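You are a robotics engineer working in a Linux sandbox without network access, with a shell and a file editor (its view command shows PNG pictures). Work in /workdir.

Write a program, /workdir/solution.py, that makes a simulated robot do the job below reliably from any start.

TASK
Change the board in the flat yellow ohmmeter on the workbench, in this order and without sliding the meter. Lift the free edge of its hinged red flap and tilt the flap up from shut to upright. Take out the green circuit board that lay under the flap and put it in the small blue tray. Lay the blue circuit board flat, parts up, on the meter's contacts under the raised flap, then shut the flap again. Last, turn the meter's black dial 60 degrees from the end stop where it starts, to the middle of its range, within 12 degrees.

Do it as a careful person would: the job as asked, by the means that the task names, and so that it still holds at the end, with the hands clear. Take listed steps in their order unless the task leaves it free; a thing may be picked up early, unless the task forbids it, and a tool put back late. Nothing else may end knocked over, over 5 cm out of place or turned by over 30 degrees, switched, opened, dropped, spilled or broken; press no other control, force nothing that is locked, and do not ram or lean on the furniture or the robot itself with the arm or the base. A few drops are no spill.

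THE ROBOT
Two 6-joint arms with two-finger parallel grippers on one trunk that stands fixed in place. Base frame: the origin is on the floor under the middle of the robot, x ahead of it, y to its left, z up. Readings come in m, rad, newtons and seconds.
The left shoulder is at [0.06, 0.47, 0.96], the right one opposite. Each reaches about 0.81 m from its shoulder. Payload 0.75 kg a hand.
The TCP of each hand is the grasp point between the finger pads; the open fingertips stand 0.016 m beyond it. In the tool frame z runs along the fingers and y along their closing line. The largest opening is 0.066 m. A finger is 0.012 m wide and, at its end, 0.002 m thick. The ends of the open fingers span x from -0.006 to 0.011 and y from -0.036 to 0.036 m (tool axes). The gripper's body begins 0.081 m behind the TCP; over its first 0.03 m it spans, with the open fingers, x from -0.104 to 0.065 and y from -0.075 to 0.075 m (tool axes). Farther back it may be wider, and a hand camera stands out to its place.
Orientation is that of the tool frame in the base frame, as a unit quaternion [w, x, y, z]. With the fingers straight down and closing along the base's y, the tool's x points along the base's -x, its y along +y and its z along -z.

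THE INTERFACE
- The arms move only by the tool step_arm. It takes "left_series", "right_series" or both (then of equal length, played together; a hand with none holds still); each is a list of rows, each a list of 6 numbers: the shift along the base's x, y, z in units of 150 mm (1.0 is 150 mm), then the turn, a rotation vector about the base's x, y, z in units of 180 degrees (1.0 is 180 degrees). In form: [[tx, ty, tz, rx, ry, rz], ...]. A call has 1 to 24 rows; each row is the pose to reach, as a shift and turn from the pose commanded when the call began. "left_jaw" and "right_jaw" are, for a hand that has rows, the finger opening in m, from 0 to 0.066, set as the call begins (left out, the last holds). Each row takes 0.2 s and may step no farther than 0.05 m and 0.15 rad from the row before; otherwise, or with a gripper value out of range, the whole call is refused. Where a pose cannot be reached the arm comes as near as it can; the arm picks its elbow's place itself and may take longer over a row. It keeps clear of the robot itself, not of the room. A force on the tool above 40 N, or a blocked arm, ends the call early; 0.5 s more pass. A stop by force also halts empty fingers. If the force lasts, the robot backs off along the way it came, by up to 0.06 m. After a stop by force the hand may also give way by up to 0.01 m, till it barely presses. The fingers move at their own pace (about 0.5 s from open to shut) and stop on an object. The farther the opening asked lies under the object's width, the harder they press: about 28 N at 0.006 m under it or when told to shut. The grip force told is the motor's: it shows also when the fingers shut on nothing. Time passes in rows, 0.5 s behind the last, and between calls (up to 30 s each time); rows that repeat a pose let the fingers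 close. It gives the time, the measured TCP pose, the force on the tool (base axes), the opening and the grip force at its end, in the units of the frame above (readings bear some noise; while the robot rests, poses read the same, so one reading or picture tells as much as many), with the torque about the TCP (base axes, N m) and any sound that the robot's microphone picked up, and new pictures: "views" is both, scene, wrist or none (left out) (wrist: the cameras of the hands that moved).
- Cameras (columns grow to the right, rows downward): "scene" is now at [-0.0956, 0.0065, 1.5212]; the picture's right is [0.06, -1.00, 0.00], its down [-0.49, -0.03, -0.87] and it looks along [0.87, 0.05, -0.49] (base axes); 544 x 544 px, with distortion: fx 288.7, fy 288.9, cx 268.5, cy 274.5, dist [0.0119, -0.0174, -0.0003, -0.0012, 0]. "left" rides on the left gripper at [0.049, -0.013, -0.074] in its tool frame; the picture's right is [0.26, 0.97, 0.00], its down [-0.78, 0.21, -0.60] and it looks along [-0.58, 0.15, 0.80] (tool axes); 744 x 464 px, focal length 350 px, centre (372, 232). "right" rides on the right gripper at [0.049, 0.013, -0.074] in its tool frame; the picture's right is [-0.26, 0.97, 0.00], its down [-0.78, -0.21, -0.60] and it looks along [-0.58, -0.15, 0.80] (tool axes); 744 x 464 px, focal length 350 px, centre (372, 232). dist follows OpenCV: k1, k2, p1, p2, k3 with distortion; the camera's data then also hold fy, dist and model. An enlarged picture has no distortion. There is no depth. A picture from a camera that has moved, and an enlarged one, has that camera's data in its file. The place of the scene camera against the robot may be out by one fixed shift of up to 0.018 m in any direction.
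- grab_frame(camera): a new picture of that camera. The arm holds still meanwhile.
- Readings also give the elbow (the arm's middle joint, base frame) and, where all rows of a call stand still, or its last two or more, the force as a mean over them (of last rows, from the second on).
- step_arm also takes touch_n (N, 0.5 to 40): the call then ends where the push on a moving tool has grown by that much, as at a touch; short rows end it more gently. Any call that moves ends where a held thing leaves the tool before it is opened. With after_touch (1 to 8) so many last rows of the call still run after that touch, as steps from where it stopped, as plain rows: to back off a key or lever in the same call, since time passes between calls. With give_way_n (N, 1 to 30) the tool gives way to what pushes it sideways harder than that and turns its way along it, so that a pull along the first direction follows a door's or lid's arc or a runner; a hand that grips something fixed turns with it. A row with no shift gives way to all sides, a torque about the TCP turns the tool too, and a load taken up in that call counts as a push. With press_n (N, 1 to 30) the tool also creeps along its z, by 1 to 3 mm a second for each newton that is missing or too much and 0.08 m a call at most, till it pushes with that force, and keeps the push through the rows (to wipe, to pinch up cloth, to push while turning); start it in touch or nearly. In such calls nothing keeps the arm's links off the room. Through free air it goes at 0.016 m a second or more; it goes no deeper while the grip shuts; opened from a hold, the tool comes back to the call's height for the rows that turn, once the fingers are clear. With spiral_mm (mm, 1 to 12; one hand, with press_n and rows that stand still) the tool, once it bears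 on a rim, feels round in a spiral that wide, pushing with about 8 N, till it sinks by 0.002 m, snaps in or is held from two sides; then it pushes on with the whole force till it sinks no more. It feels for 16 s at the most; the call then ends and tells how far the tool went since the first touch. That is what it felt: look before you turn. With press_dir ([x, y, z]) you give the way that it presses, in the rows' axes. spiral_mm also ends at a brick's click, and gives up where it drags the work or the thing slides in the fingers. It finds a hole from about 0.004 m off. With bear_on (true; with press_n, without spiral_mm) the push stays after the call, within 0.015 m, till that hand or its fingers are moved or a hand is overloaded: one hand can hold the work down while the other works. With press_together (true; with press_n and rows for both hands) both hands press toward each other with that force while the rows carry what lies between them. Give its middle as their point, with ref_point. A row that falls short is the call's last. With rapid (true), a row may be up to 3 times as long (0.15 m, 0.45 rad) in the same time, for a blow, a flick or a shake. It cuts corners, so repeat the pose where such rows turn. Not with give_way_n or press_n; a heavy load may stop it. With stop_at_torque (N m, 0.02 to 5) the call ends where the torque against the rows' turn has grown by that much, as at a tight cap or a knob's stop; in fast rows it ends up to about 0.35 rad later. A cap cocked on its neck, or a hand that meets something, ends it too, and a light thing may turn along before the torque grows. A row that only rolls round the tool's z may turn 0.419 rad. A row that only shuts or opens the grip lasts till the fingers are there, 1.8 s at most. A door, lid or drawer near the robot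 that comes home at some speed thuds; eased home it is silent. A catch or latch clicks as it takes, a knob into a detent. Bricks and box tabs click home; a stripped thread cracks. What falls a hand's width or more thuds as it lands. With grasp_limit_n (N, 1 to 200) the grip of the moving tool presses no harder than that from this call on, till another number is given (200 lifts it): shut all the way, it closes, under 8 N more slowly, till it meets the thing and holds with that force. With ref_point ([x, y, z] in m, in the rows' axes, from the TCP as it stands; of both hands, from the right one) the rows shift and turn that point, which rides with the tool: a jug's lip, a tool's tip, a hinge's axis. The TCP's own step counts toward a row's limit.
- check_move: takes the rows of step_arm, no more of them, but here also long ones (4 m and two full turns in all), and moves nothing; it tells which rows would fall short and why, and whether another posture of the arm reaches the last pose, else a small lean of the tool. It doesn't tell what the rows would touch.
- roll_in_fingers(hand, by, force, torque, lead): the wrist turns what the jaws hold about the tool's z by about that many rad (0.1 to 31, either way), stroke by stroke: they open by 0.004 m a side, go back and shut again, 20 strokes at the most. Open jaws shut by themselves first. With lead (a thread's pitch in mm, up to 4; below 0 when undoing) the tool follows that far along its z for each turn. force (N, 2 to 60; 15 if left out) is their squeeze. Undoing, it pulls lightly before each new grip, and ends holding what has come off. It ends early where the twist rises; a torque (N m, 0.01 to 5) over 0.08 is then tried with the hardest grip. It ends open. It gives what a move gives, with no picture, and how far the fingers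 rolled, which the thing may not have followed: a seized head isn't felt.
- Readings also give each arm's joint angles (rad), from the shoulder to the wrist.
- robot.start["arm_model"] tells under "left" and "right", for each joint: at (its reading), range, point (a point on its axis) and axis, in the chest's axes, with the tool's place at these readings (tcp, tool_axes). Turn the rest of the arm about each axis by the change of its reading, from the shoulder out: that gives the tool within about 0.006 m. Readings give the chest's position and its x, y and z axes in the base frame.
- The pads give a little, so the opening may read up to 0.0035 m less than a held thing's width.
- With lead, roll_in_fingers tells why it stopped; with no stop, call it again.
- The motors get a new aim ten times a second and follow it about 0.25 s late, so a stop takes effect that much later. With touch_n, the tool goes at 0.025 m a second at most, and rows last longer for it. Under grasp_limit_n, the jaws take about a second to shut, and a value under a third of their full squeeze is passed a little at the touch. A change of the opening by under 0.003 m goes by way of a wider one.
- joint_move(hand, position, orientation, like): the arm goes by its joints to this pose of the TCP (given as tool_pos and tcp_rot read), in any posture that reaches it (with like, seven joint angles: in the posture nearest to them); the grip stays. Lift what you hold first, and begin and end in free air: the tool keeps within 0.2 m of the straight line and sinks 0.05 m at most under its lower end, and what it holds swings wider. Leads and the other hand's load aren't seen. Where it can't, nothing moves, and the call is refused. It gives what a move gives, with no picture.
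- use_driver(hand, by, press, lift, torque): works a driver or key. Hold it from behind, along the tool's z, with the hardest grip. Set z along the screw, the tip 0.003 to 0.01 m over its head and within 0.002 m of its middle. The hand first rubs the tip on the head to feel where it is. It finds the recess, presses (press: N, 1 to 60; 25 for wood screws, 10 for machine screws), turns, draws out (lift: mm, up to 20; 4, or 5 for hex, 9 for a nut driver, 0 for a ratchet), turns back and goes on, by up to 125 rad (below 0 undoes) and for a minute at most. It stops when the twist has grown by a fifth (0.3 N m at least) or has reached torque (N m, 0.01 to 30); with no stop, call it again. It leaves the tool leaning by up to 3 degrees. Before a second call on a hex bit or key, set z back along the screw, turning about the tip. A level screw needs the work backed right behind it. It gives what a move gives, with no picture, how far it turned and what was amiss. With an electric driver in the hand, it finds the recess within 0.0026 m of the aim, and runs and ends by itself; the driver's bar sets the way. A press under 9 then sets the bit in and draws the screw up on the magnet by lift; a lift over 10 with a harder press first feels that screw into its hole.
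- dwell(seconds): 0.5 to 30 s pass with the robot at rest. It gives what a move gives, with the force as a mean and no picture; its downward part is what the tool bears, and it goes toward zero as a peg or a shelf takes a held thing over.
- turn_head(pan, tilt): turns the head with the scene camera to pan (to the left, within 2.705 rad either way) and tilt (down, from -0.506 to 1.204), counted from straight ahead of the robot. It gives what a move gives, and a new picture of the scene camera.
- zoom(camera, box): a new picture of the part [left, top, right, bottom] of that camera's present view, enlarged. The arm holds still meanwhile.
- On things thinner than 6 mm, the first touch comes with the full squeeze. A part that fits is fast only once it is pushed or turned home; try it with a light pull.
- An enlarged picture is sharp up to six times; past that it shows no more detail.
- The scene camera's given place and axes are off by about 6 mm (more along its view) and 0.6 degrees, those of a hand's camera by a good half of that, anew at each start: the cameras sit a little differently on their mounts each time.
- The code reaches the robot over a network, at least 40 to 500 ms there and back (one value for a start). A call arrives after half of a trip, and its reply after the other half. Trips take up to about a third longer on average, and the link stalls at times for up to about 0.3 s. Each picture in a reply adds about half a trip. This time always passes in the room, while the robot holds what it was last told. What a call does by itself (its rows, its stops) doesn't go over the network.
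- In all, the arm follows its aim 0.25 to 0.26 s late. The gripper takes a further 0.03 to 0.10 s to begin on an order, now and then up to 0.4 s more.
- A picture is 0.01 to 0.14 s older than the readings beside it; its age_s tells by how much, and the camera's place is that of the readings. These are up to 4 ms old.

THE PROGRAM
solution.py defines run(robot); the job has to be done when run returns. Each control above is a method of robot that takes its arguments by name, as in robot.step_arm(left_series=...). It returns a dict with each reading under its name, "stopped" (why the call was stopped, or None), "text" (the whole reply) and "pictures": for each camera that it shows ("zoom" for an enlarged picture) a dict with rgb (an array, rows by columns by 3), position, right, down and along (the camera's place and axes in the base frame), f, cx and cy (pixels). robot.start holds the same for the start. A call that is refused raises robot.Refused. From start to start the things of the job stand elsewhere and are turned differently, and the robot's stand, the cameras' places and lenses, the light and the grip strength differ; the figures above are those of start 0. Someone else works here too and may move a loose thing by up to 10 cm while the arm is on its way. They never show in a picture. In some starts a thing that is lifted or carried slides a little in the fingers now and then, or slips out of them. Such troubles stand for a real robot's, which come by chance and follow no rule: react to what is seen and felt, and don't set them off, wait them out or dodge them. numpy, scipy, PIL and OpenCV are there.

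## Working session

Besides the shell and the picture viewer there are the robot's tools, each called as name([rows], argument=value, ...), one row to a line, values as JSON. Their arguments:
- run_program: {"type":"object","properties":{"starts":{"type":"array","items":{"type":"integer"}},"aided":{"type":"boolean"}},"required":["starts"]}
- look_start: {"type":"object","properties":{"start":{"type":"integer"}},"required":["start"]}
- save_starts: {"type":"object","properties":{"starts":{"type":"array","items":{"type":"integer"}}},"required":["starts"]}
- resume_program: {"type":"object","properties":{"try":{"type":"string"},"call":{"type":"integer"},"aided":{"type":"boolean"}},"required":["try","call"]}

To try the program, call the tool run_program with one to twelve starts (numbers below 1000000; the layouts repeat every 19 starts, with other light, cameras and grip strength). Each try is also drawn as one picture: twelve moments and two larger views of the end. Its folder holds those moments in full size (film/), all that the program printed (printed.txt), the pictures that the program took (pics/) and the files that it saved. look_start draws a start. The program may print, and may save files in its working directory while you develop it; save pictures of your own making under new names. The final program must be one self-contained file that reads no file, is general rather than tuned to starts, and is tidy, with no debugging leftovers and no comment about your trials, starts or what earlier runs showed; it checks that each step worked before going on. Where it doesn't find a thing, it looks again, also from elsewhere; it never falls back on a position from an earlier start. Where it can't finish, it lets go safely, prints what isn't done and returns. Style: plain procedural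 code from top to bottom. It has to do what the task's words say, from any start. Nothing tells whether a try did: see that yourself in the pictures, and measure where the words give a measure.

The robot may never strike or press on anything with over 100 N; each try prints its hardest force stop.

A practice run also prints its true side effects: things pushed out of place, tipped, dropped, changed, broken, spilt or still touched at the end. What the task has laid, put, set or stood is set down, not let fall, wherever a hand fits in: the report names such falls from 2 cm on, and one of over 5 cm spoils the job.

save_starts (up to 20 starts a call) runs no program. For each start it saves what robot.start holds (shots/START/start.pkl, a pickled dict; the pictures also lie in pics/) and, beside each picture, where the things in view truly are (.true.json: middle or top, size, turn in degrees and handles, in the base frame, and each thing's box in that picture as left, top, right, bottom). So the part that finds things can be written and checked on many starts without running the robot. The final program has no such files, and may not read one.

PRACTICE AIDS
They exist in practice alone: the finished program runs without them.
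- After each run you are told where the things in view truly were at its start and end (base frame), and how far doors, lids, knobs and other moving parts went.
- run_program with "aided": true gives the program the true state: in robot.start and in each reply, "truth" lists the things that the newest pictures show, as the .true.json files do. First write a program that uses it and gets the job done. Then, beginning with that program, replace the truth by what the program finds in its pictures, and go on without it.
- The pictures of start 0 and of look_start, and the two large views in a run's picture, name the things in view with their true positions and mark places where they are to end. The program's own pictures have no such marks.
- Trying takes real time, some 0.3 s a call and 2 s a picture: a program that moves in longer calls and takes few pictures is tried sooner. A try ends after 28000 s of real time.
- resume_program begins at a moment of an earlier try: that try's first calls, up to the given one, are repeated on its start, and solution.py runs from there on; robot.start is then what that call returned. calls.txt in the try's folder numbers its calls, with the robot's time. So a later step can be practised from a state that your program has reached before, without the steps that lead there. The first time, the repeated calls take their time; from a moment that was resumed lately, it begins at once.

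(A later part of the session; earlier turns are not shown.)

```bash
cd /workdir && python3 dev/final.py && wc solution.py && awk 'length>120' solution.py | head && cp solution.py dev/final_034.py && ls runs | tail -8
```

```text
unused top-level: [] dups: []
glide undefined {'free', 'opening', 'stride'}
1772 lines; longest 120 ; odd blanks 0
 1771  9999 79006 solution.py
032_start224
032_start225
032_start229
032_start230
033_start231
033_start237
033_start242
033_start244
```

```bash
cd /workdir && cat solution.py | head -700
```

```text
"""Change the board in the ohmmeter: raise the flap, swap the boards, shut the flap, set the dial.

Everything is located by fitting outline models to the camera pictures. One Kalman filter holds the poses
of the things together with the errors of the arms' joint readings and of the cameras' mounts.
Lengths are in metres and angles in radians, except where a name or a table says otherwise.
"""
import functools
import itertools

import cv2
import numpy as np
from scipy.spatial import ConvexHull
from scipy.spatial.transform import Rotation

inv = np.linalg.inv
norm = np.linalg.norm
rad = np.radians
MM = 0.001
UP = np.array([0.0, 0.0, 1.0])


# ---------------------------------------------------------------- poses

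def pose(rotation=np.eye(3), position=(0, 0, 0)):
    T = np.eye(4)
    T[:3, :3] = rotation
    T[:3, 3] = position
    return T


def rot_y(a):
    c, s = np.cos(a), np.sin(a)
    return np.array([[c, 0, s], [0, 1, 0], [-s, 0, c]])


def rot_z(a):
    c, s = np.cos(a), np.sin(a)
    return np.array([[c, -s, 0], [s, c, 0], [0, 0, 1]])


def small_pose(step):
    """The pose given by a rotation vector and a shift, six numbers in all."""
    return pose(cv2.Rodrigues(np.array(step[:3], float))[0], step[3:])


def pose_step(T):
    return np.r_[Rotation.from_matrix(T[:3, :3]).as_rotvec(), T[:3, 3]]


def apply(T, points):
    return np.asarray(points, float) @ T[:3, :3].T + T[:3, 3]


def shifted(T, shift):
    return pose(T[:3, :3], T[:3, 3] + shift)


def backed_off(T, distance):
    return shifted(T, -distance * T[:3, 2])


def bearing(vector):
    return np.arctan2(vector[1], vector[0])


def wrap(angle, period=2 * np.pi):
    return (angle + period / 2) % period - period / 2


def between(poses, stride, turn):
    """Poses along the straight legs from the first pose to the last, in steps no larger than given."""
    path = []
    for A, B in zip(poses, poses[1:]):
        step = pose_step(inv(A) @ B)
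        count = max(1, int(np.ceil(max(norm(step[3:]) / stride, norm(step[:3]) / turn))))
        path += [A @ small_pose(step * i / count) for i in range(1, count + 1)]
    return path


def pointing(azimuth, tilt):
    """Tool axes with the fingers leaning from straight down toward an azimuth and closing level."""
    return rot_z(azimuth) @ rot_y(np.pi - tilt)


# ---------------------------------------------------------------- arms

HANDS = ('left', 'right')
SHOULDER = {'left': np.array([0.06, 0.47, 0.96]), 'right': np.array([0.06, -0.47, 0.96])}
JOINT_SIGN = {'left': np.array([-1, 1, 1, -1, 1, -1]), 'right': np.ones(6)}
UPPER_ARM = np.array([0.05955, 0.0, 0.3])
FOREARM = 0.3
HAND_LENGTH = 0.1997
WRIST_REACH = 0.598
JOINT_LOW = np.array([-2.9, -1.6, 0.3, -2.9, 0.12, -2.9])
JOINT_HIGH = np.array([2.9, 1.18, 2.9, 2.9, 2.1, 2.9])
WIDE_OPEN = 0.066


def tool_pose(hand, q):
    upper = rot_z(q[0]) @ rot_y(q[1])
    lower = upper @ rot_y(q[2])
    axes = lower @ rot_z(q[3]) @ rot_y(q[4]) @ rot_z(q[5])
    return pose(axes, SHOULDER[hand] + upper @ UPPER_ARM + FOREARM * lower[:, 2] + HAND_LENGTH * axes[:, 2])


def wrist_offset(hand, T):
    return T[:3, 3] - HAND_LENGTH * T[:3, 2] - SHOULDER[hand]


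def joints_for(hand, T):
    """Joint angles for a tool pose, elbow up and wrist bent down; the arm is stretched if it is too far."""
    wrist = wrist_offset(hand, T)
    upper = norm(UPPER_ARM)
    crook = np.arctan2(UPPER_ARM[0], UPPER_ARM[2])
    bend = np.arccos(np.clip((wrist @ wrist - upper ** 2 - FOREARM ** 2) / (2 * upper * FOREARM), -1, 0.997))
    waist = bearing(wrist)
    lift = np.arctan2(norm(wrist[:2]), wrist[2]) - np.arctan2(FOREARM * np.sin(bend), upper + FOREARM * np.cos(bend))
    W = (rot_z(waist) @ rot_y(lift + bend)).T @ T[:3, :3]
    return np.array([waist, lift - crook, bend + crook, np.arctan2(W[1, 2], W[0, 2]),
                     np.arccos(np.clip(W[2, 2], -1, 1)), np.arctan2(W[2, 1], -W[2, 0])])


# ---------------------------------------------------------------- shapes (tables in mm)
# The meter's frame lies on the bench under its middle, x toward the hinge, y toward the dial's side.
# A board's frame lies under its middle, x along its length.

PAD = np.array([0, -50, 34]) * MM
HINGE = np.array([48, -50, 70]) * MM
UPRIGHT = rad(93)
SHUT = rad(2.6)
KNOB = np.array([-22, 45, 48]) * MM
MARK_HEIGHT = 53.1 * MM
CAPACITOR = np.array([25, 12.7, 1.6]) * MM
CHIP = np.array([-25.1, -15.4, 1.6]) * MM
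CHIP_TOP = np.array([[x, y, 6.3] for x in (-29.5, -26.5, -23.5, -20.5) for y in (-18.5, -16.5, -14.5, -12.5)]) * MM
HALF_SIZE = {'meter': np.array([70, 95]) * MM, 'tray': np.array([52, 47]) * MM}
TRAY_FLOOR = np.array([0, 0, 3.5]) * MM
FINGER_CORNER = np.array([8.4, 0, 16]) * MM
BOARDS = ('green', 'blue')
THINGS = ('meter', 'tray') + BOARDS
NOUN = {'meter': 'meter', 'tray': 'tray', 'green': 'green board', 'blue': 'blue board'}


def box(x0, x1, y0, y1, z0, z1, rounding=0.0):
    signs = np.array(list(itertools.product((-1, 1), repeat=3)))
    low, high = np.array([x0, y0, z0]), np.array([x1, y1, z1])
    corners = (low + high) / 2 + signs * ((high - low) / 2 - rounding)
    bulges = np.array(list(itertools.product((0, 1), repeat=3))[1:], float)
    bulges /= norm(bulges, axis=1)[:, None]
    return np.unique((corners[:, None] + rounding * signs[:, None] * bulges).reshape(-1, 3), axis=0) * MM


def disc(x, y, *rings):
    """Points of a round, upright body, from its (radius, height) rings."""
    a = np.linspace(0, 2 * np.pi, 20, endpoint=False)
    return np.vstack([np.c_[x + r * np.cos(a), y + r * np.sin(a), np.full(len(a), z)] for r, z in rings]) * MM


def part(name, points, colour=None):
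    """A convex piece of a thing. One without a colour only hides others."""
    hull = ConvexHull(points)
    return {'name': name, 'points': points, 'colour': colour, 'faces': points[hull.simplices],
            'planes': np.unique(hull.equations.round(7), axis=0)}


def moved_part(piece, T):
    normals = piece['planes'][:, :3] @ T[:3, :3].T
    planes = np.c_[normals, piece['planes'][:, 3] - normals @ T[:3, 3]]
    return {**piece, 'points': apply(T, piece['points']), 'planes': planes}


def board_shape(colour):
    x, y, z = CAPACITOR / MM
    return [part('plate', box(-35, 35, -25, 25, 0, z), colour),
            part('capacitor', disc(x, y, (3.6, z), (3.6, 12), (2.6, 13)), 'blue'),
            part('chip', box(-31.7, -18.5, -20.8, -9.9, z, 6.3), 'black')]


FLAP_SHAPE = [part('flap', box(-93, 2, -14, 14, -3, 3, 2), 'red'),
              part('tab', box(-103, -93, -10, 10, -2.6, 18, 2), 'red'),
              part('foot', box(-56, -40, -9, 9, -10, -3))]
SHAPES = {
    'meter': [part('body', box(-70, 70, -95, 95, 4.4, 32, 8.2), 'yellow'),
              part('pad', box(-30, 30, -80, -20, 32, 34), 'black'),
              part('post', box(39.2, 57.5, -63.5, -36.5, 30, 65, 2.5), 'black'),
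              part('display', box(26, 57.6, 7, 83, 31.5, 32.1), 'black'),
              part('knob', disc(-22, 45, (13.2, 44.7), (14, 47), (14, 49), (12.7, 51.6)), 'black'),
              part('stem', disc(-22, 45, (6.3, 32), (6.3, 44.7)), 'black')],
    'tray': [part('tray', np.vstack([disc(x, y, (11.8, 0), (14, 24.3), (13, 25.2))
                                     for x in (-41.5, 41.5) for y in (-36, 36)]), 'dark')],
    'green': board_shape('green'),
    'blue': board_shape('blue'),
}
TRAY_WALLS = [part('wall', box(*sides, 0, 25))
              for sides in ((-55, -51, -50, 50), (51, 55, -50, 50), (-55, 55, -50, -46), (-55, 55, 46, 50))]


def flap_pose(angle):
    return pose(rot_y(angle), HINGE)


@functools.lru_cache(maxsize=None)
def hand_shape(width_mm):
    """The pieces of a hand in its tool frame."""
    sections = [(16, -1.6, 8.4, 0, 1.65), (-30, -17.7, 17.8, 4.4, 21.4),
                (-60, -30, 30, 4.4, 36), (-81, -30, 30, 4.4, 36)]
    pieces = []
    for side in (-1, 1):
        rings = [np.array([[x, side * (width_mm / 2 + y), z] for x in (x0, x1) for y in (y0, y1)]) * MM
                 for z, x0, x1, y0, y1 in sections]
        pieces += [part('tip', np.vstack(rings[:2]), 'black'), part('finger', np.vstack(rings[1:]))]
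    return pieces + [part('rail', box(-32, 32, -75, 75, -111, -81)), part('lens', box(30, 65, -32, 32, -111, -70)),
                     part('block', box(-106, -30, -23, 23, -135, -94)),
                     part('wrist', box(-35, 35, -35, 35, -230, -111))]


def surface_points(piece, spacing):
    points = []
    for a, b, c in piece['faces']:
        count = int(max(norm(b - a), norm(c - a), norm(c - b)) / spacing) + 1
        i, j = np.nonzero(np.add.outer(range(count + 1), range(count + 1)) <= count)
        points.append(a + (np.outer(i, b - a) + np.outer(j, c - a)) / count)
    points = np.vstack(points)
    return np.vstack([piece['points'], points[np.unique(np.round(points / spacing), axis=0, return_index=True)[1]]])


@functools.lru_cache(maxsize=None)
def hand_points(width_mm):
    return np.vstack([surface_points(piece, 0.004 if piece['name'] == 'tip' else 0.012)
                      for piece in hand_shape(width_mm)])


FOREARM_SHAPE = part('forearm', box(-35, 35, -35, 35, -300, 30))
BOARD_POINTS = surface_points(SHAPES['green'][0], 0.005)


# ---------------------------------------------------------------- what is known about the world
# Each frame hangs from a parent and has six uncertain numbers: a small turn and shift, or, for a hand,
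# the errors of its six joint readings.

FRAMES = HANDS + ('left base', 'right base', 'left camera', 'right camera', 'scene camera', 'head', 'bench') + THINGS
BENCH_HEIGHT_GUESS = 0.8
LYING = (0.004, 0.004, 0.12, 0.008, 0.008, 0.0005)
PROPPED = (0.03, 0.03, 0.12, 0.008, 0.008, 0.0015)
LEANING = (0.15, 0.15, 0.15, 0.012, 0.012, 0.008)
ANYWHERE = np.array([0, 0, 0, 0.08, 0.08, 0])
NUDGED = np.array([0, 0, 0.03, 0.003, 0.003, 0])
JOINT_DRIFT = np.array([0.003, 0.003, 0.003, 0.012, 0.006, 0.012])

world = {}


def block(name):
    return slice(6 * FRAMES.index(name), 6 * FRAMES.index(name) + 6)


def joint_readings(hand):
    return np.delete(world['reply'][hand + '_joint angles'], 2) * JOINT_SIGN[hand]


def locate(name, tweak=None):
    """The pose of a frame in the base frame, optionally with one frame's numbers changed a little."""
    if name is None:
        return np.eye(4)
    step = tweak[1] if tweak and tweak[0] == name else None
    if name in HANDS:
        q = joint_readings(name) + world['joint error'][name]
        return locate(name + ' base', tweak) @ tool_pose(name, q if step is None else q + step)
    T = locate(world['parent'][name], tweak) @ world['pose'][name]
    return T if step is None else T @ small_pose(step)


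def lineage(name):
    if name is None:
        return []
    return [name] + lineage(name + ' base' if name in HANDS else world['parent'][name])


def attach(name, parent, T, spread):
    """Start afresh on a frame: it hangs from this parent, at the pose T in the base frame."""
    world['parent'][name] = parent
    world['pose'][name] = inv(locate(parent)) @ T
    world['covariance'][block(name)] = 0
    world['covariance'][:, block(name)] = 0
    loosen(name, spread)


def loosen(name, spread):
    world['covariance'][block(name), block(name)] += np.diag(np.square(spread))


def known(name):
    return name in world['pose']


def relative(observer, name):
    """The pose of one frame seen from another, and how it changes with the uncertain numbers."""
    T = inv(locate(observer)) @ locate(name)
    jacobian = np.zeros((6, 6 * len(FRAMES)))
    for frame in set(lineage(observer)) ^ set(lineage(name)):
        for i, step in enumerate(np.eye(6) * 1e-5):
            change = inv(T) @ inv(locate(observer, (frame, step))) @ locate(name, (frame, step))
            jacobian[:, block(frame).start + i] = pose_step(change) / 1e-5
    return T, jacobian


def doubt(hand, name):
    """The likely error of a hand's place against a thing."""
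    jacobian = relative(name, hand)[1][3:]
    return np.sqrt(np.trace(jacobian @ world['covariance'] @ jacobian.T))


def correct(jacobian, prior, step, information):
    """Take in a measured change of a relative pose."""
    gain = world['covariance'] @ jacobian.T @ inv(prior)
    world['covariance'] -= gain @ (prior - inv(inv(prior) + information)) @ gain.T
    change = gain @ step
    for name in FRAMES:
        if name in HANDS:
            world['joint error'][name] = world['joint error'][name] + change[block(name)]
        elif known(name):
            world['pose'][name] = world['pose'][name] @ small_pose(change[block(name)])


def note(reply):
    """Keep the newest readings. An arm's errors are less sure the farther it has moved."""
    before = {hand: joint_readings(hand) for hand in HANDS}
    world['reply'] = reply
    for hand in HANDS:
        moved = np.abs(joint_readings(hand) - before[hand])
        loosen(hand, JOINT_DRIFT * np.sqrt(0.5 * moved + 0.5 * moved.max()))
        loosen(hand + ' base', np.array([0, 0, 0, 1, 1, 1]) * MM * np.sqrt(moved.max()))
    return reply


def camera_pose(picture):
    u, _, v = np.linalg.svd(np.c_[picture['right'], picture['down'], picture['along']])
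    return pose(u @ v, picture['position'])


def begin(robot):
    start = robot.start
    world.clear()
    world.update({'robot': robot, 'reply': start, 'parent': {}, 'pose': {}, 'flap': 0.0, 'flap shut': True,
                  'covariance': np.zeros((6 * len(FRAMES),) * 2), 'joint error': {}, 'command': {}, 'lag': {},
                  'easy reach': dict.fromkeys(HANDS, 0.585), 'lost': set(), 'sought': set()})
    for hand in HANDS:
        world['joint error'][hand] = np.zeros(6)
        world['command'][hand] = joint_readings(hand)
        world['lag'][hand] = np.zeros((2, 6))
        attach(hand + ' base', None, np.eye(4), (0, 0, 0, 0.002, 0.002, 0.002))
        loosen(hand, (0.02, 0.02, 0.02, 0.045, 0.03, 0.045))
        attach(hand + ' camera', hand, camera_pose(start['pictures'][hand]), (0.005,) * 3 + (0.003,) * 3)
    attach('head', None, camera_pose(start['pictures']['scene']), np.zeros(6))
    attach('scene camera', 'head', locate('head'), (0.01,) * 3 + (0.012,) * 3)
    attach('bench', None, pose(position=BENCH_HEIGHT_GUESS * UP), (0.002, 0.002, 0, 0, 0, 0.02))


def opening_mm(hand):
    return max(0, round(world['reply'][hand + '_opening'] / MM))


def pieces_of(name):
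    """The pieces of a thing or a hand as it now stands, in its own frame. Only a shut flap serves as a landmark."""
    if name in HANDS:
        return hand_shape(opening_mm(name))
    if name != 'meter':
        return SHAPES[name]
    flap = [moved_part(piece, flap_pose(world['flap'])) for piece in FLAP_SHAPE]
    return SHAPES['meter'] + [piece if world['flap shut'] else {**piece, 'colour': None} for piece in flap]


# ---------------------------------------------------------------- fitting outlines to pictures

EDGE_WEIGHT = {'red': 1.0, 'green': 1.0, 'blue': 1.0, 'dark': 1.0, 'black': 0.6, 'yellow': 0.3, 'shade': 0.3}
KEY_COLOUR = {'meter': 'red', 'tray': 'blue', 'green': 'green', 'blue': 'blue'}
< truncated lines 377-412 >
...,
            'blue': soft_step((b - r + 0.55) / 0.15) * soft_step((b - g + 0.25) / 0.08),
            'black': np.clip(-np.log(light + 0.02), 0, 1.6),
            'yellow': soft_step((g - b - 1.2) / 0.1) * soft_step((0.8 - r + g) / 0.1)}
    maps['dark'] = maps['shade'] = np.maximum(maps['blue'], 0.75 * soft_step((0.36 - light) / 0.07))
    inside = np.zeros(light.shape, np.float32)
    inside[3:-3, 3:-3] = 1
    view = {**picture, 'camera': camera + ' camera', 'smooth': smooth, 'maps': maps, 'inside': inside}
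    fingers = np.zeros(light.shape, np.uint8)
    if camera in HANDS:
        T = inv(locate(view['camera'])) @ locate(camera)
        for piece in pieces_of(camera)[:4]:
            pixels = np.clip(project(view, apply(T, piece['points'])), -5000, 5000)
            cv2.fillConvexPoly(fingers, cv2.convexHull(pixels.astype(np.int32)), 1)
    view['free'] = inside * (1 - cv2.dilate(fingers, np.ones((11, 11))))
    return view


def ray_entry(piece, eye, points):
    """Where the rays from the eye through the points enter a piece: 0 at the eye, 1 at the point, inf if never."""
    normals = piece['planes'][:, :3]
    rate = (points - eye) @ normals.T
    t = -(normals @ eye + piece['planes'][:, 3]) / np.where(np.abs(rate) < 1e-12, 1e-12, rate)
    enter, leave = np.where(rate < 0, t, 0).max(1), np.where(rate >= 0, t, np.inf).min(1)
    return np.where(enter < leave, enter, np.inf)


def bystanders(name, view):
    """The pieces of the other things and of the arms, in the frame of the named thing."""
    others = [other for other in THINGS + HANDS if other != name and (other in HANDS or known(other))
              and other + ' camera' != view['camera']]
    back = inv(locate(name))
    pieces = [moved_part(piece, back @ locate(other))
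              for other in others for piece in (TRAY_WALLS if other == 'tray' else pieces_of(other))]
    for hand in HANDS if view['camera'] == 'scene camera' else ():
        straight_wrist = tool_pose(hand, np.r_[joint_readings(hand)[:3], 0, 0, 0])
        pieces.append(moved_part(FOREARM_SHAPE, back @ backed_off(straight_wrist, HAND_LENGTH)))
    return pieces


def rim(view, piece, T, spacing):
    """Points spaced round the outline of one piece, in its own frame, and their outward directions in the picture."""
    seen = apply(T, piece['points'])
    pixels = project(view, seen)
    a = cv2.convexHull(pixels.astype(np.float32), returnPoints=False)[:, 0]
    b = np.roll(a, -1)
    sides = pixels[b] - pixels[a]
    lengths = norm(sides, axis=1) + 1e-9
    ends = np.r_[0, np.cumsum(lengths)]
    along = np.arange(spacing / 2, ends[-1], max(spacing, ends[-1] / 200))
    k = np.searchsorted(ends, along) - 1
    t = (along - ends[k]) / lengths[k]
    t = t * seen[a[k], 2] / (t * seen[a[k], 2] + (1 - t) * seen[b[k], 2])
    points = piece['points'][a[k]] * (1 - t[:, None]) + piece['points'][b[k]] * t[:, None]
    return points, np.c_[sides[k, 1], -sides[k, 0]] / lengths[k, None]


def outline(view, pieces, others, T, spacing):
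    """The points of the pieces' outlines that should show as edges, with their outward directions and colours."""
    eye = inv(T)[:3, 3]
    size = np.array(view['free'].shape[::-1])
    spans = [(other, project(view, apply(T, other['points']))) for other in pieces + others]
    found = [(np.zeros((0, 3)), np.zeros((0, 2)), np.zeros(0, str))]
    for piece in pieces:
        if piece['colour'] is None or apply(T, piece['points'])[:, 2].min() < 0.008:
            continue
        points, normals = rim(view, piece, T, spacing)
        pixels = project(view, apply(T, points))
        depth = apply(T, points)[:, 2]
        margin = np.c_[normals, np.zeros(len(points))] * (2 * depth[:, None] / view['f']) @ T[:3, :3]
        keep = ((pixels > -60) & (pixels < size + 60)).all(1)
        for other, span in spans:
            near = keep & ((pixels > span.min(0) - 3) & (pixels < span.max(0) + 3)).all(1)
            if other is piece or not near.any():
                continue
            clear = ray_entry(other, eye, (points - margin)[near]) > 1 - 0.0008 / depth[near]
            beside = ray_entry(other, eye, (points + margin)[near])
            if other['colour'] == piece['colour'] or other['name'] == 'finger':
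                clear &= np.isinf(beside)
            elif other['name'] != 'body':
                clear &= beside > 1 - 0.004 / depth[near]
            if piece['name'] == 'plate' and other['colour'] == 'black':
                clear &= np.isinf(beside) | (points[near, 2] > 0.0008)
            keep[near] = clear
        colours = np.where((piece['name'] == 'tray') & (points[:, 2] < 0.012), 'shade', piece['colour'])
        found.append((points[keep], normals[keep], colours[keep]))
    return [np.concatenate(column) for column in zip(*found)]


def pixel_rates(view, T, points):
    """How the pixels of points change with a small turn and shift of their frame: an n x 2 x 6 array."""
    pixels = project(view, apply(T, points))
    rates = np.stack([project(view, apply(T, points + 1e-5 * axis)) - pixels for axis in np.eye(3)], -1) / 1e-5
    return np.concatenate([np.cross(points[:, None], rates), rates], -1)


def edge_score(view, free, pixels, normals, colours, shifts, width):
    """For each shift in the picture, how well the colours end within a width of an outline."""
    score = np.zeros(len(shifts))
    for colour in set(colours):
        at = pixels[colours == colour][:, None] + shifts
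        out = width * normals[colours == colour][:, None]
        drop = sample(view['maps'][colour], at - out) - sample(view['maps'][colour], at + out)
        score += EDGE_WEIGHT[colour] * (np.maximum(drop, 0) * sample(free, at)).sum(0)
    return score


def rough_fit(view, free, pieces, others, T, prior, farthest=140):
    """The best of the poses that the prior allows, to a few pixels: its score and its step from T."""
    points, normals, colours = outline(view, pieces, others, T, 6)
    if len(points) < 8:
        return 0.0, np.zeros(6)
    points, normals, colours = [column[::len(points) // 150 + 1] for column in (points, normals, colours)]
    rates = pixel_rates(view, T, points)
    slide = rates.mean(0)
    slide_spread = slide @ prior @ slide.T
    to_step = prior @ slide.T @ inv(slide_spread)
    root = (np.eye(6) - to_step @ slide) @ np.linalg.cholesky(prior)
    _, sizes, modes = np.linalg.svd((rates @ root).reshape(-1, 6) / np.sqrt(len(points)), full_matrices=False)
    levels = [np.linspace(-2.4, 2.4, min(2 * int(size / 1.5) + 3, most))[1:-1] if size > 1.5 else [0]
              for size, most in zip(sizes, (9, 7, 5))]
    reach = np.clip(3 * np.sqrt(np.diag(slide_spread)), 6, farthest)
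    pitch = max(3, reach.max() / 20)
    shifts = pitch * np.array(list(itertools.product(*[range(-n, n + 1) for n in (reach / pitch).astype(int)])))
    likely = np.exp(-0.02 * ((shifts @ inv(slide_spread + 9 * np.eye(2))) * shifts).sum(1))
    best = (0.0, np.zeros(6))
    for mix in itertools.product(*levels):
        step = root @ modes[:3].T @ mix
        pixels = project(view, apply(T @ small_pose(step), points))
        score = edge_score(view, free, pixels, normals, colours, shifts, 0.8 * pitch) * likely
        if score.max() > best[0]:
            best = (score.max(), step + to_step @ shifts[score.argmax()])
    return best


def nearest_edges(view, free, pixels, normals, colours, reach):
    """How far out from each outline point its colour ends, and whether it does so within reach."""
    offsets = np.arange(-reach - 2, reach + 2.1, 0.5)
    lines = pixels[:, None] + normals[:, None] * offsets[:, None]
    share = np.zeros(lines.shape[:2])
    for colour in set(colours):
        share[colours == colour] = sample(view['maps'][colour], lines[colours == colour])
    shade = sample(view['smooth'], lines)
    drop = share[:, :-8] - share[:, 8:]
    contrast = norm(shade[:, 3:-5] - shade[:, 5:-3], axis=2)
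    offsets = offsets[4:-4]
    nearness = np.exp(-0.5 * (offsets / reach) ** 2)
    merit = np.maximum(drop, 0) * np.sqrt(contrast) * nearness * sample(free, lines[:, 4:-4])
    best = merit.argmax(1)
    found = (drop[np.arange(len(best)), best] > 0.25) & (best > 0) & (best < len(offsets) - 1)
    weight = np.where(np.abs(offsets - offsets[best][:, None]) <= 1.6, contrast, 0)
    weight = np.maximum(weight - 0.5 * weight.max(1, keepdims=True), 0) + 1e-9
    return (weight * offsets).sum(1) / weight.sum(1), found


def fine_fit(view, free, pieces, others, T, prior, step):
    """Pull the outline onto the edges: the share of it that fits, the step from T, and that step's information."""
    for reach in (10, 7, 5, 4, 3, 3):
        points, normals, colours = outline(view, pieces, others, T @ small_pose(step), 4)
        pixels = project(view, apply(T @ small_pose(step), points))
        shown = sample(free, pixels) > 0.5 if len(points) else np.zeros(0, bool)
        points, normals, colours, pixels = points[shown], normals[shown], colours[shown], pixels[shown]
        trust = np.array([EDGE_WEIGHT[colour] for colour in colours])
        if trust.sum() < LEAST_OUTLINE:
            return 0.0, step, None
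        offset, found = nearest_edges(view, free, pixels, normals, colours, reach)
        edges = pixels + normals * offset[:, None]
        for _ in range(3):
            now = T @ small_pose(step)
            miss = ((edges - project(view, apply(now, points))) * normals).sum(1)
            rates = (pixel_rates(view, now, points) * normals[..., None]).sum(1)
            weight = found / (1 + (miss / (0.35 * reach)) ** 2) ** 2 / (0.25 * reach) ** 2 * min(1, 40 / len(points))
            information = rates.T @ (rates * weight[:, None])
            step = step + np.linalg.solve(information + inv(prior), rates.T @ (weight * miss) - inv(prior) @ step)
    return (trust * found * (np.abs(miss) < 1.3)).sum() / (trust.sum() + 5), step, information


def full_fit(view, free, pieces, others, T, prior):
    """Fit roughly, then finely. Round a poor fit the search goes on for as long as that improves it."""
    scene = (view, free, pieces, others)
    best = fine_fit(*scene, T, prior, rough_fit(*scene, T, prior)[1])
    for _ in range(4):
        if not 0 < best[0] < 0.75:
            break
        onward = rough_fit(*scene, T @ small_pose(best[1]), prior / 2, 20)[1]
        again = fine_fit(*scene, T, prior, pose_step(small_pose(best[1]) @ small_pose(onward)))
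        if again[0] < best[0] + 0.02:
            break
        best = again
    return best


def expectation(name, view):
    """A thing's expected pose in a camera's frame, with its Jacobian and covariance."""
    T, jacobian = relative(view['camera'], name)
    slack = np.diag(np.square([0.003] * 3 + [0.0003] * 3))
    return T, jacobian, jacobian @ world['covariance'] @ jacobian.T + slack


def chip_contrast(view, T):
    """How much less coloured a board is where its black chip should be than in the opposite corner."""
    def tint(points):
        r, g, b = np.log(sample(view['smooth'], project(view, apply(T, points))) + 8).T
        return np.percentile(np.maximum(g, b) - r, 75)

    return tint(CHIP_TOP * (-1, -1, 1)) - tint(CHIP_TOP)


def match(name, view):
    """Fit a thing, or the camera's own fingers, where expected: the share that fits, and what is to be learnt."""
    T, jacobian, prior = expectation(name, view)
    if name in HANDS:
        share, step, information = full_fit(view, view['inside'], pieces_of(name)[:4], [], T, prior)
    else:
        share, step, information = full_fit(view, view['free'], pieces_of(name), bystanders(name, view), T, prior)
    surprise = np.sqrt(step @ inv(prior) @ step)
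    back_to_front = name in BOARDS and chip_contrast(view, T @ small_pose(step)) < -0.4
    return 0.0 if surprise > 7 or back_to_front else share, (jacobian, prior, step, information)


def sight(name, view, needed=FAIR_FIT):
    """Whether a thing shows where expected. If it does, the picture improves what is known."""
    share, lesson = match(name, view)
    if share >= needed:
        correct(*lesson)
    return share >= needed


def mostly_in(view, name):
    corners = apply(inv(locate(view['camera'])) @ locate(name), SHAPES[name][0]['points'])
    return sample(view['inside'], project(view, corners)).mean() > 0.6


def discover(name, view, parent, guesses, spread, needed=GOOD_FIT):
    """Try a thing at each of these poses. If it fits near one, it is known to be there from then on."""
    remembered = dict(world['parent']), dict(world['pose']), world['covariance'].copy()
    tries = []
    for guess in guesses:
        attach(name, parent, guess, spread)
        T, _, prior = expectation(name, view)
        fit = (view, view['free'], pieces_of(name), bystanders(name, view), T, prior)
        tries.append((*rough_fit(*fit, 6 + 0.012 * view['f'] / T[2, 3]), guess, fit))
    tries.sort(key=lambda entry: -entry[0])
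    fits = [(*fine_fit(*fit, step)[:2], guess) for _, step, guess, fit in tries[:4 + len(tries) // 20]]
    share, step, guess = max(fits, key=lambda entry: entry[0])
    if parent == 'bench':
        contrast = chip_contrast(view, inv(locate(view['camera'])) @ guess @ small_pose(step)) if name in BOARDS else 1
        guess = guess @ pose(rot_z(step[2] + np.pi * (contrast < 0)), (step[3], step[4], 0))
        share *= abs(contrast) > 0.2
        spread = spread + ANYWHERE
    attach(name, parent, guess, spread)
    if share >= needed and (parent in HANDS or mostly_in(view, name)) and sight(name, view, needed):
        return True
    world['parent'], world['pose'], world['covariance'] = remembered
    return False


def beyond_edge(name, place):
    """How far a place lies outside the edge of the meter or the tray, seen from above; below zero inside it."""
    if not known(name):
        return np.inf
    outside = np.abs(apply(inv(locate(name)), place)[:2]) - HALF_SIZE[name]
    return norm(np.maximum(outside, 0)) + min(outside.max(), 0)


def support_level(place):
    """How high over the bench a board would lie flat at this place."""
    if beyond_edge('meter', place) < 0:
        return PAD[2]
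    return TRAY_FLOOR[2] if beyond_edge('tray', place) < 0 else 0.0


def by_an_edge(place):
    """Whether a board with its middle at this place would have to rest on an edge."""
    return 0 < beyond_edge('meter', place) < 0.015 or abs(beyond_edge('tray', place)) < 0.015


def key_point(name):
    """The middle of the patch of colour by which a thing is told, in its own frame."""
    if name == 'meter':
        return apply(flap_pose(world['flap']), (-0.053, 0, 0.002))
    return (0.012 if name == 'tray' else 0.002) * UP


def could_lie_at(name, place):
    """Whether a thing can be at this place: near the meter, within reach, and not mistaken for another blue thing."""
    if known('meter') and (np.abs(apply(inv(locate('meter')), place)[:2] - (0.04, 0)) > (0.19, 0.48)).any():
        return False
    if name == 'tray' and known(name) and norm(place - locate(name)[:3, 3]) > 0.16:
```

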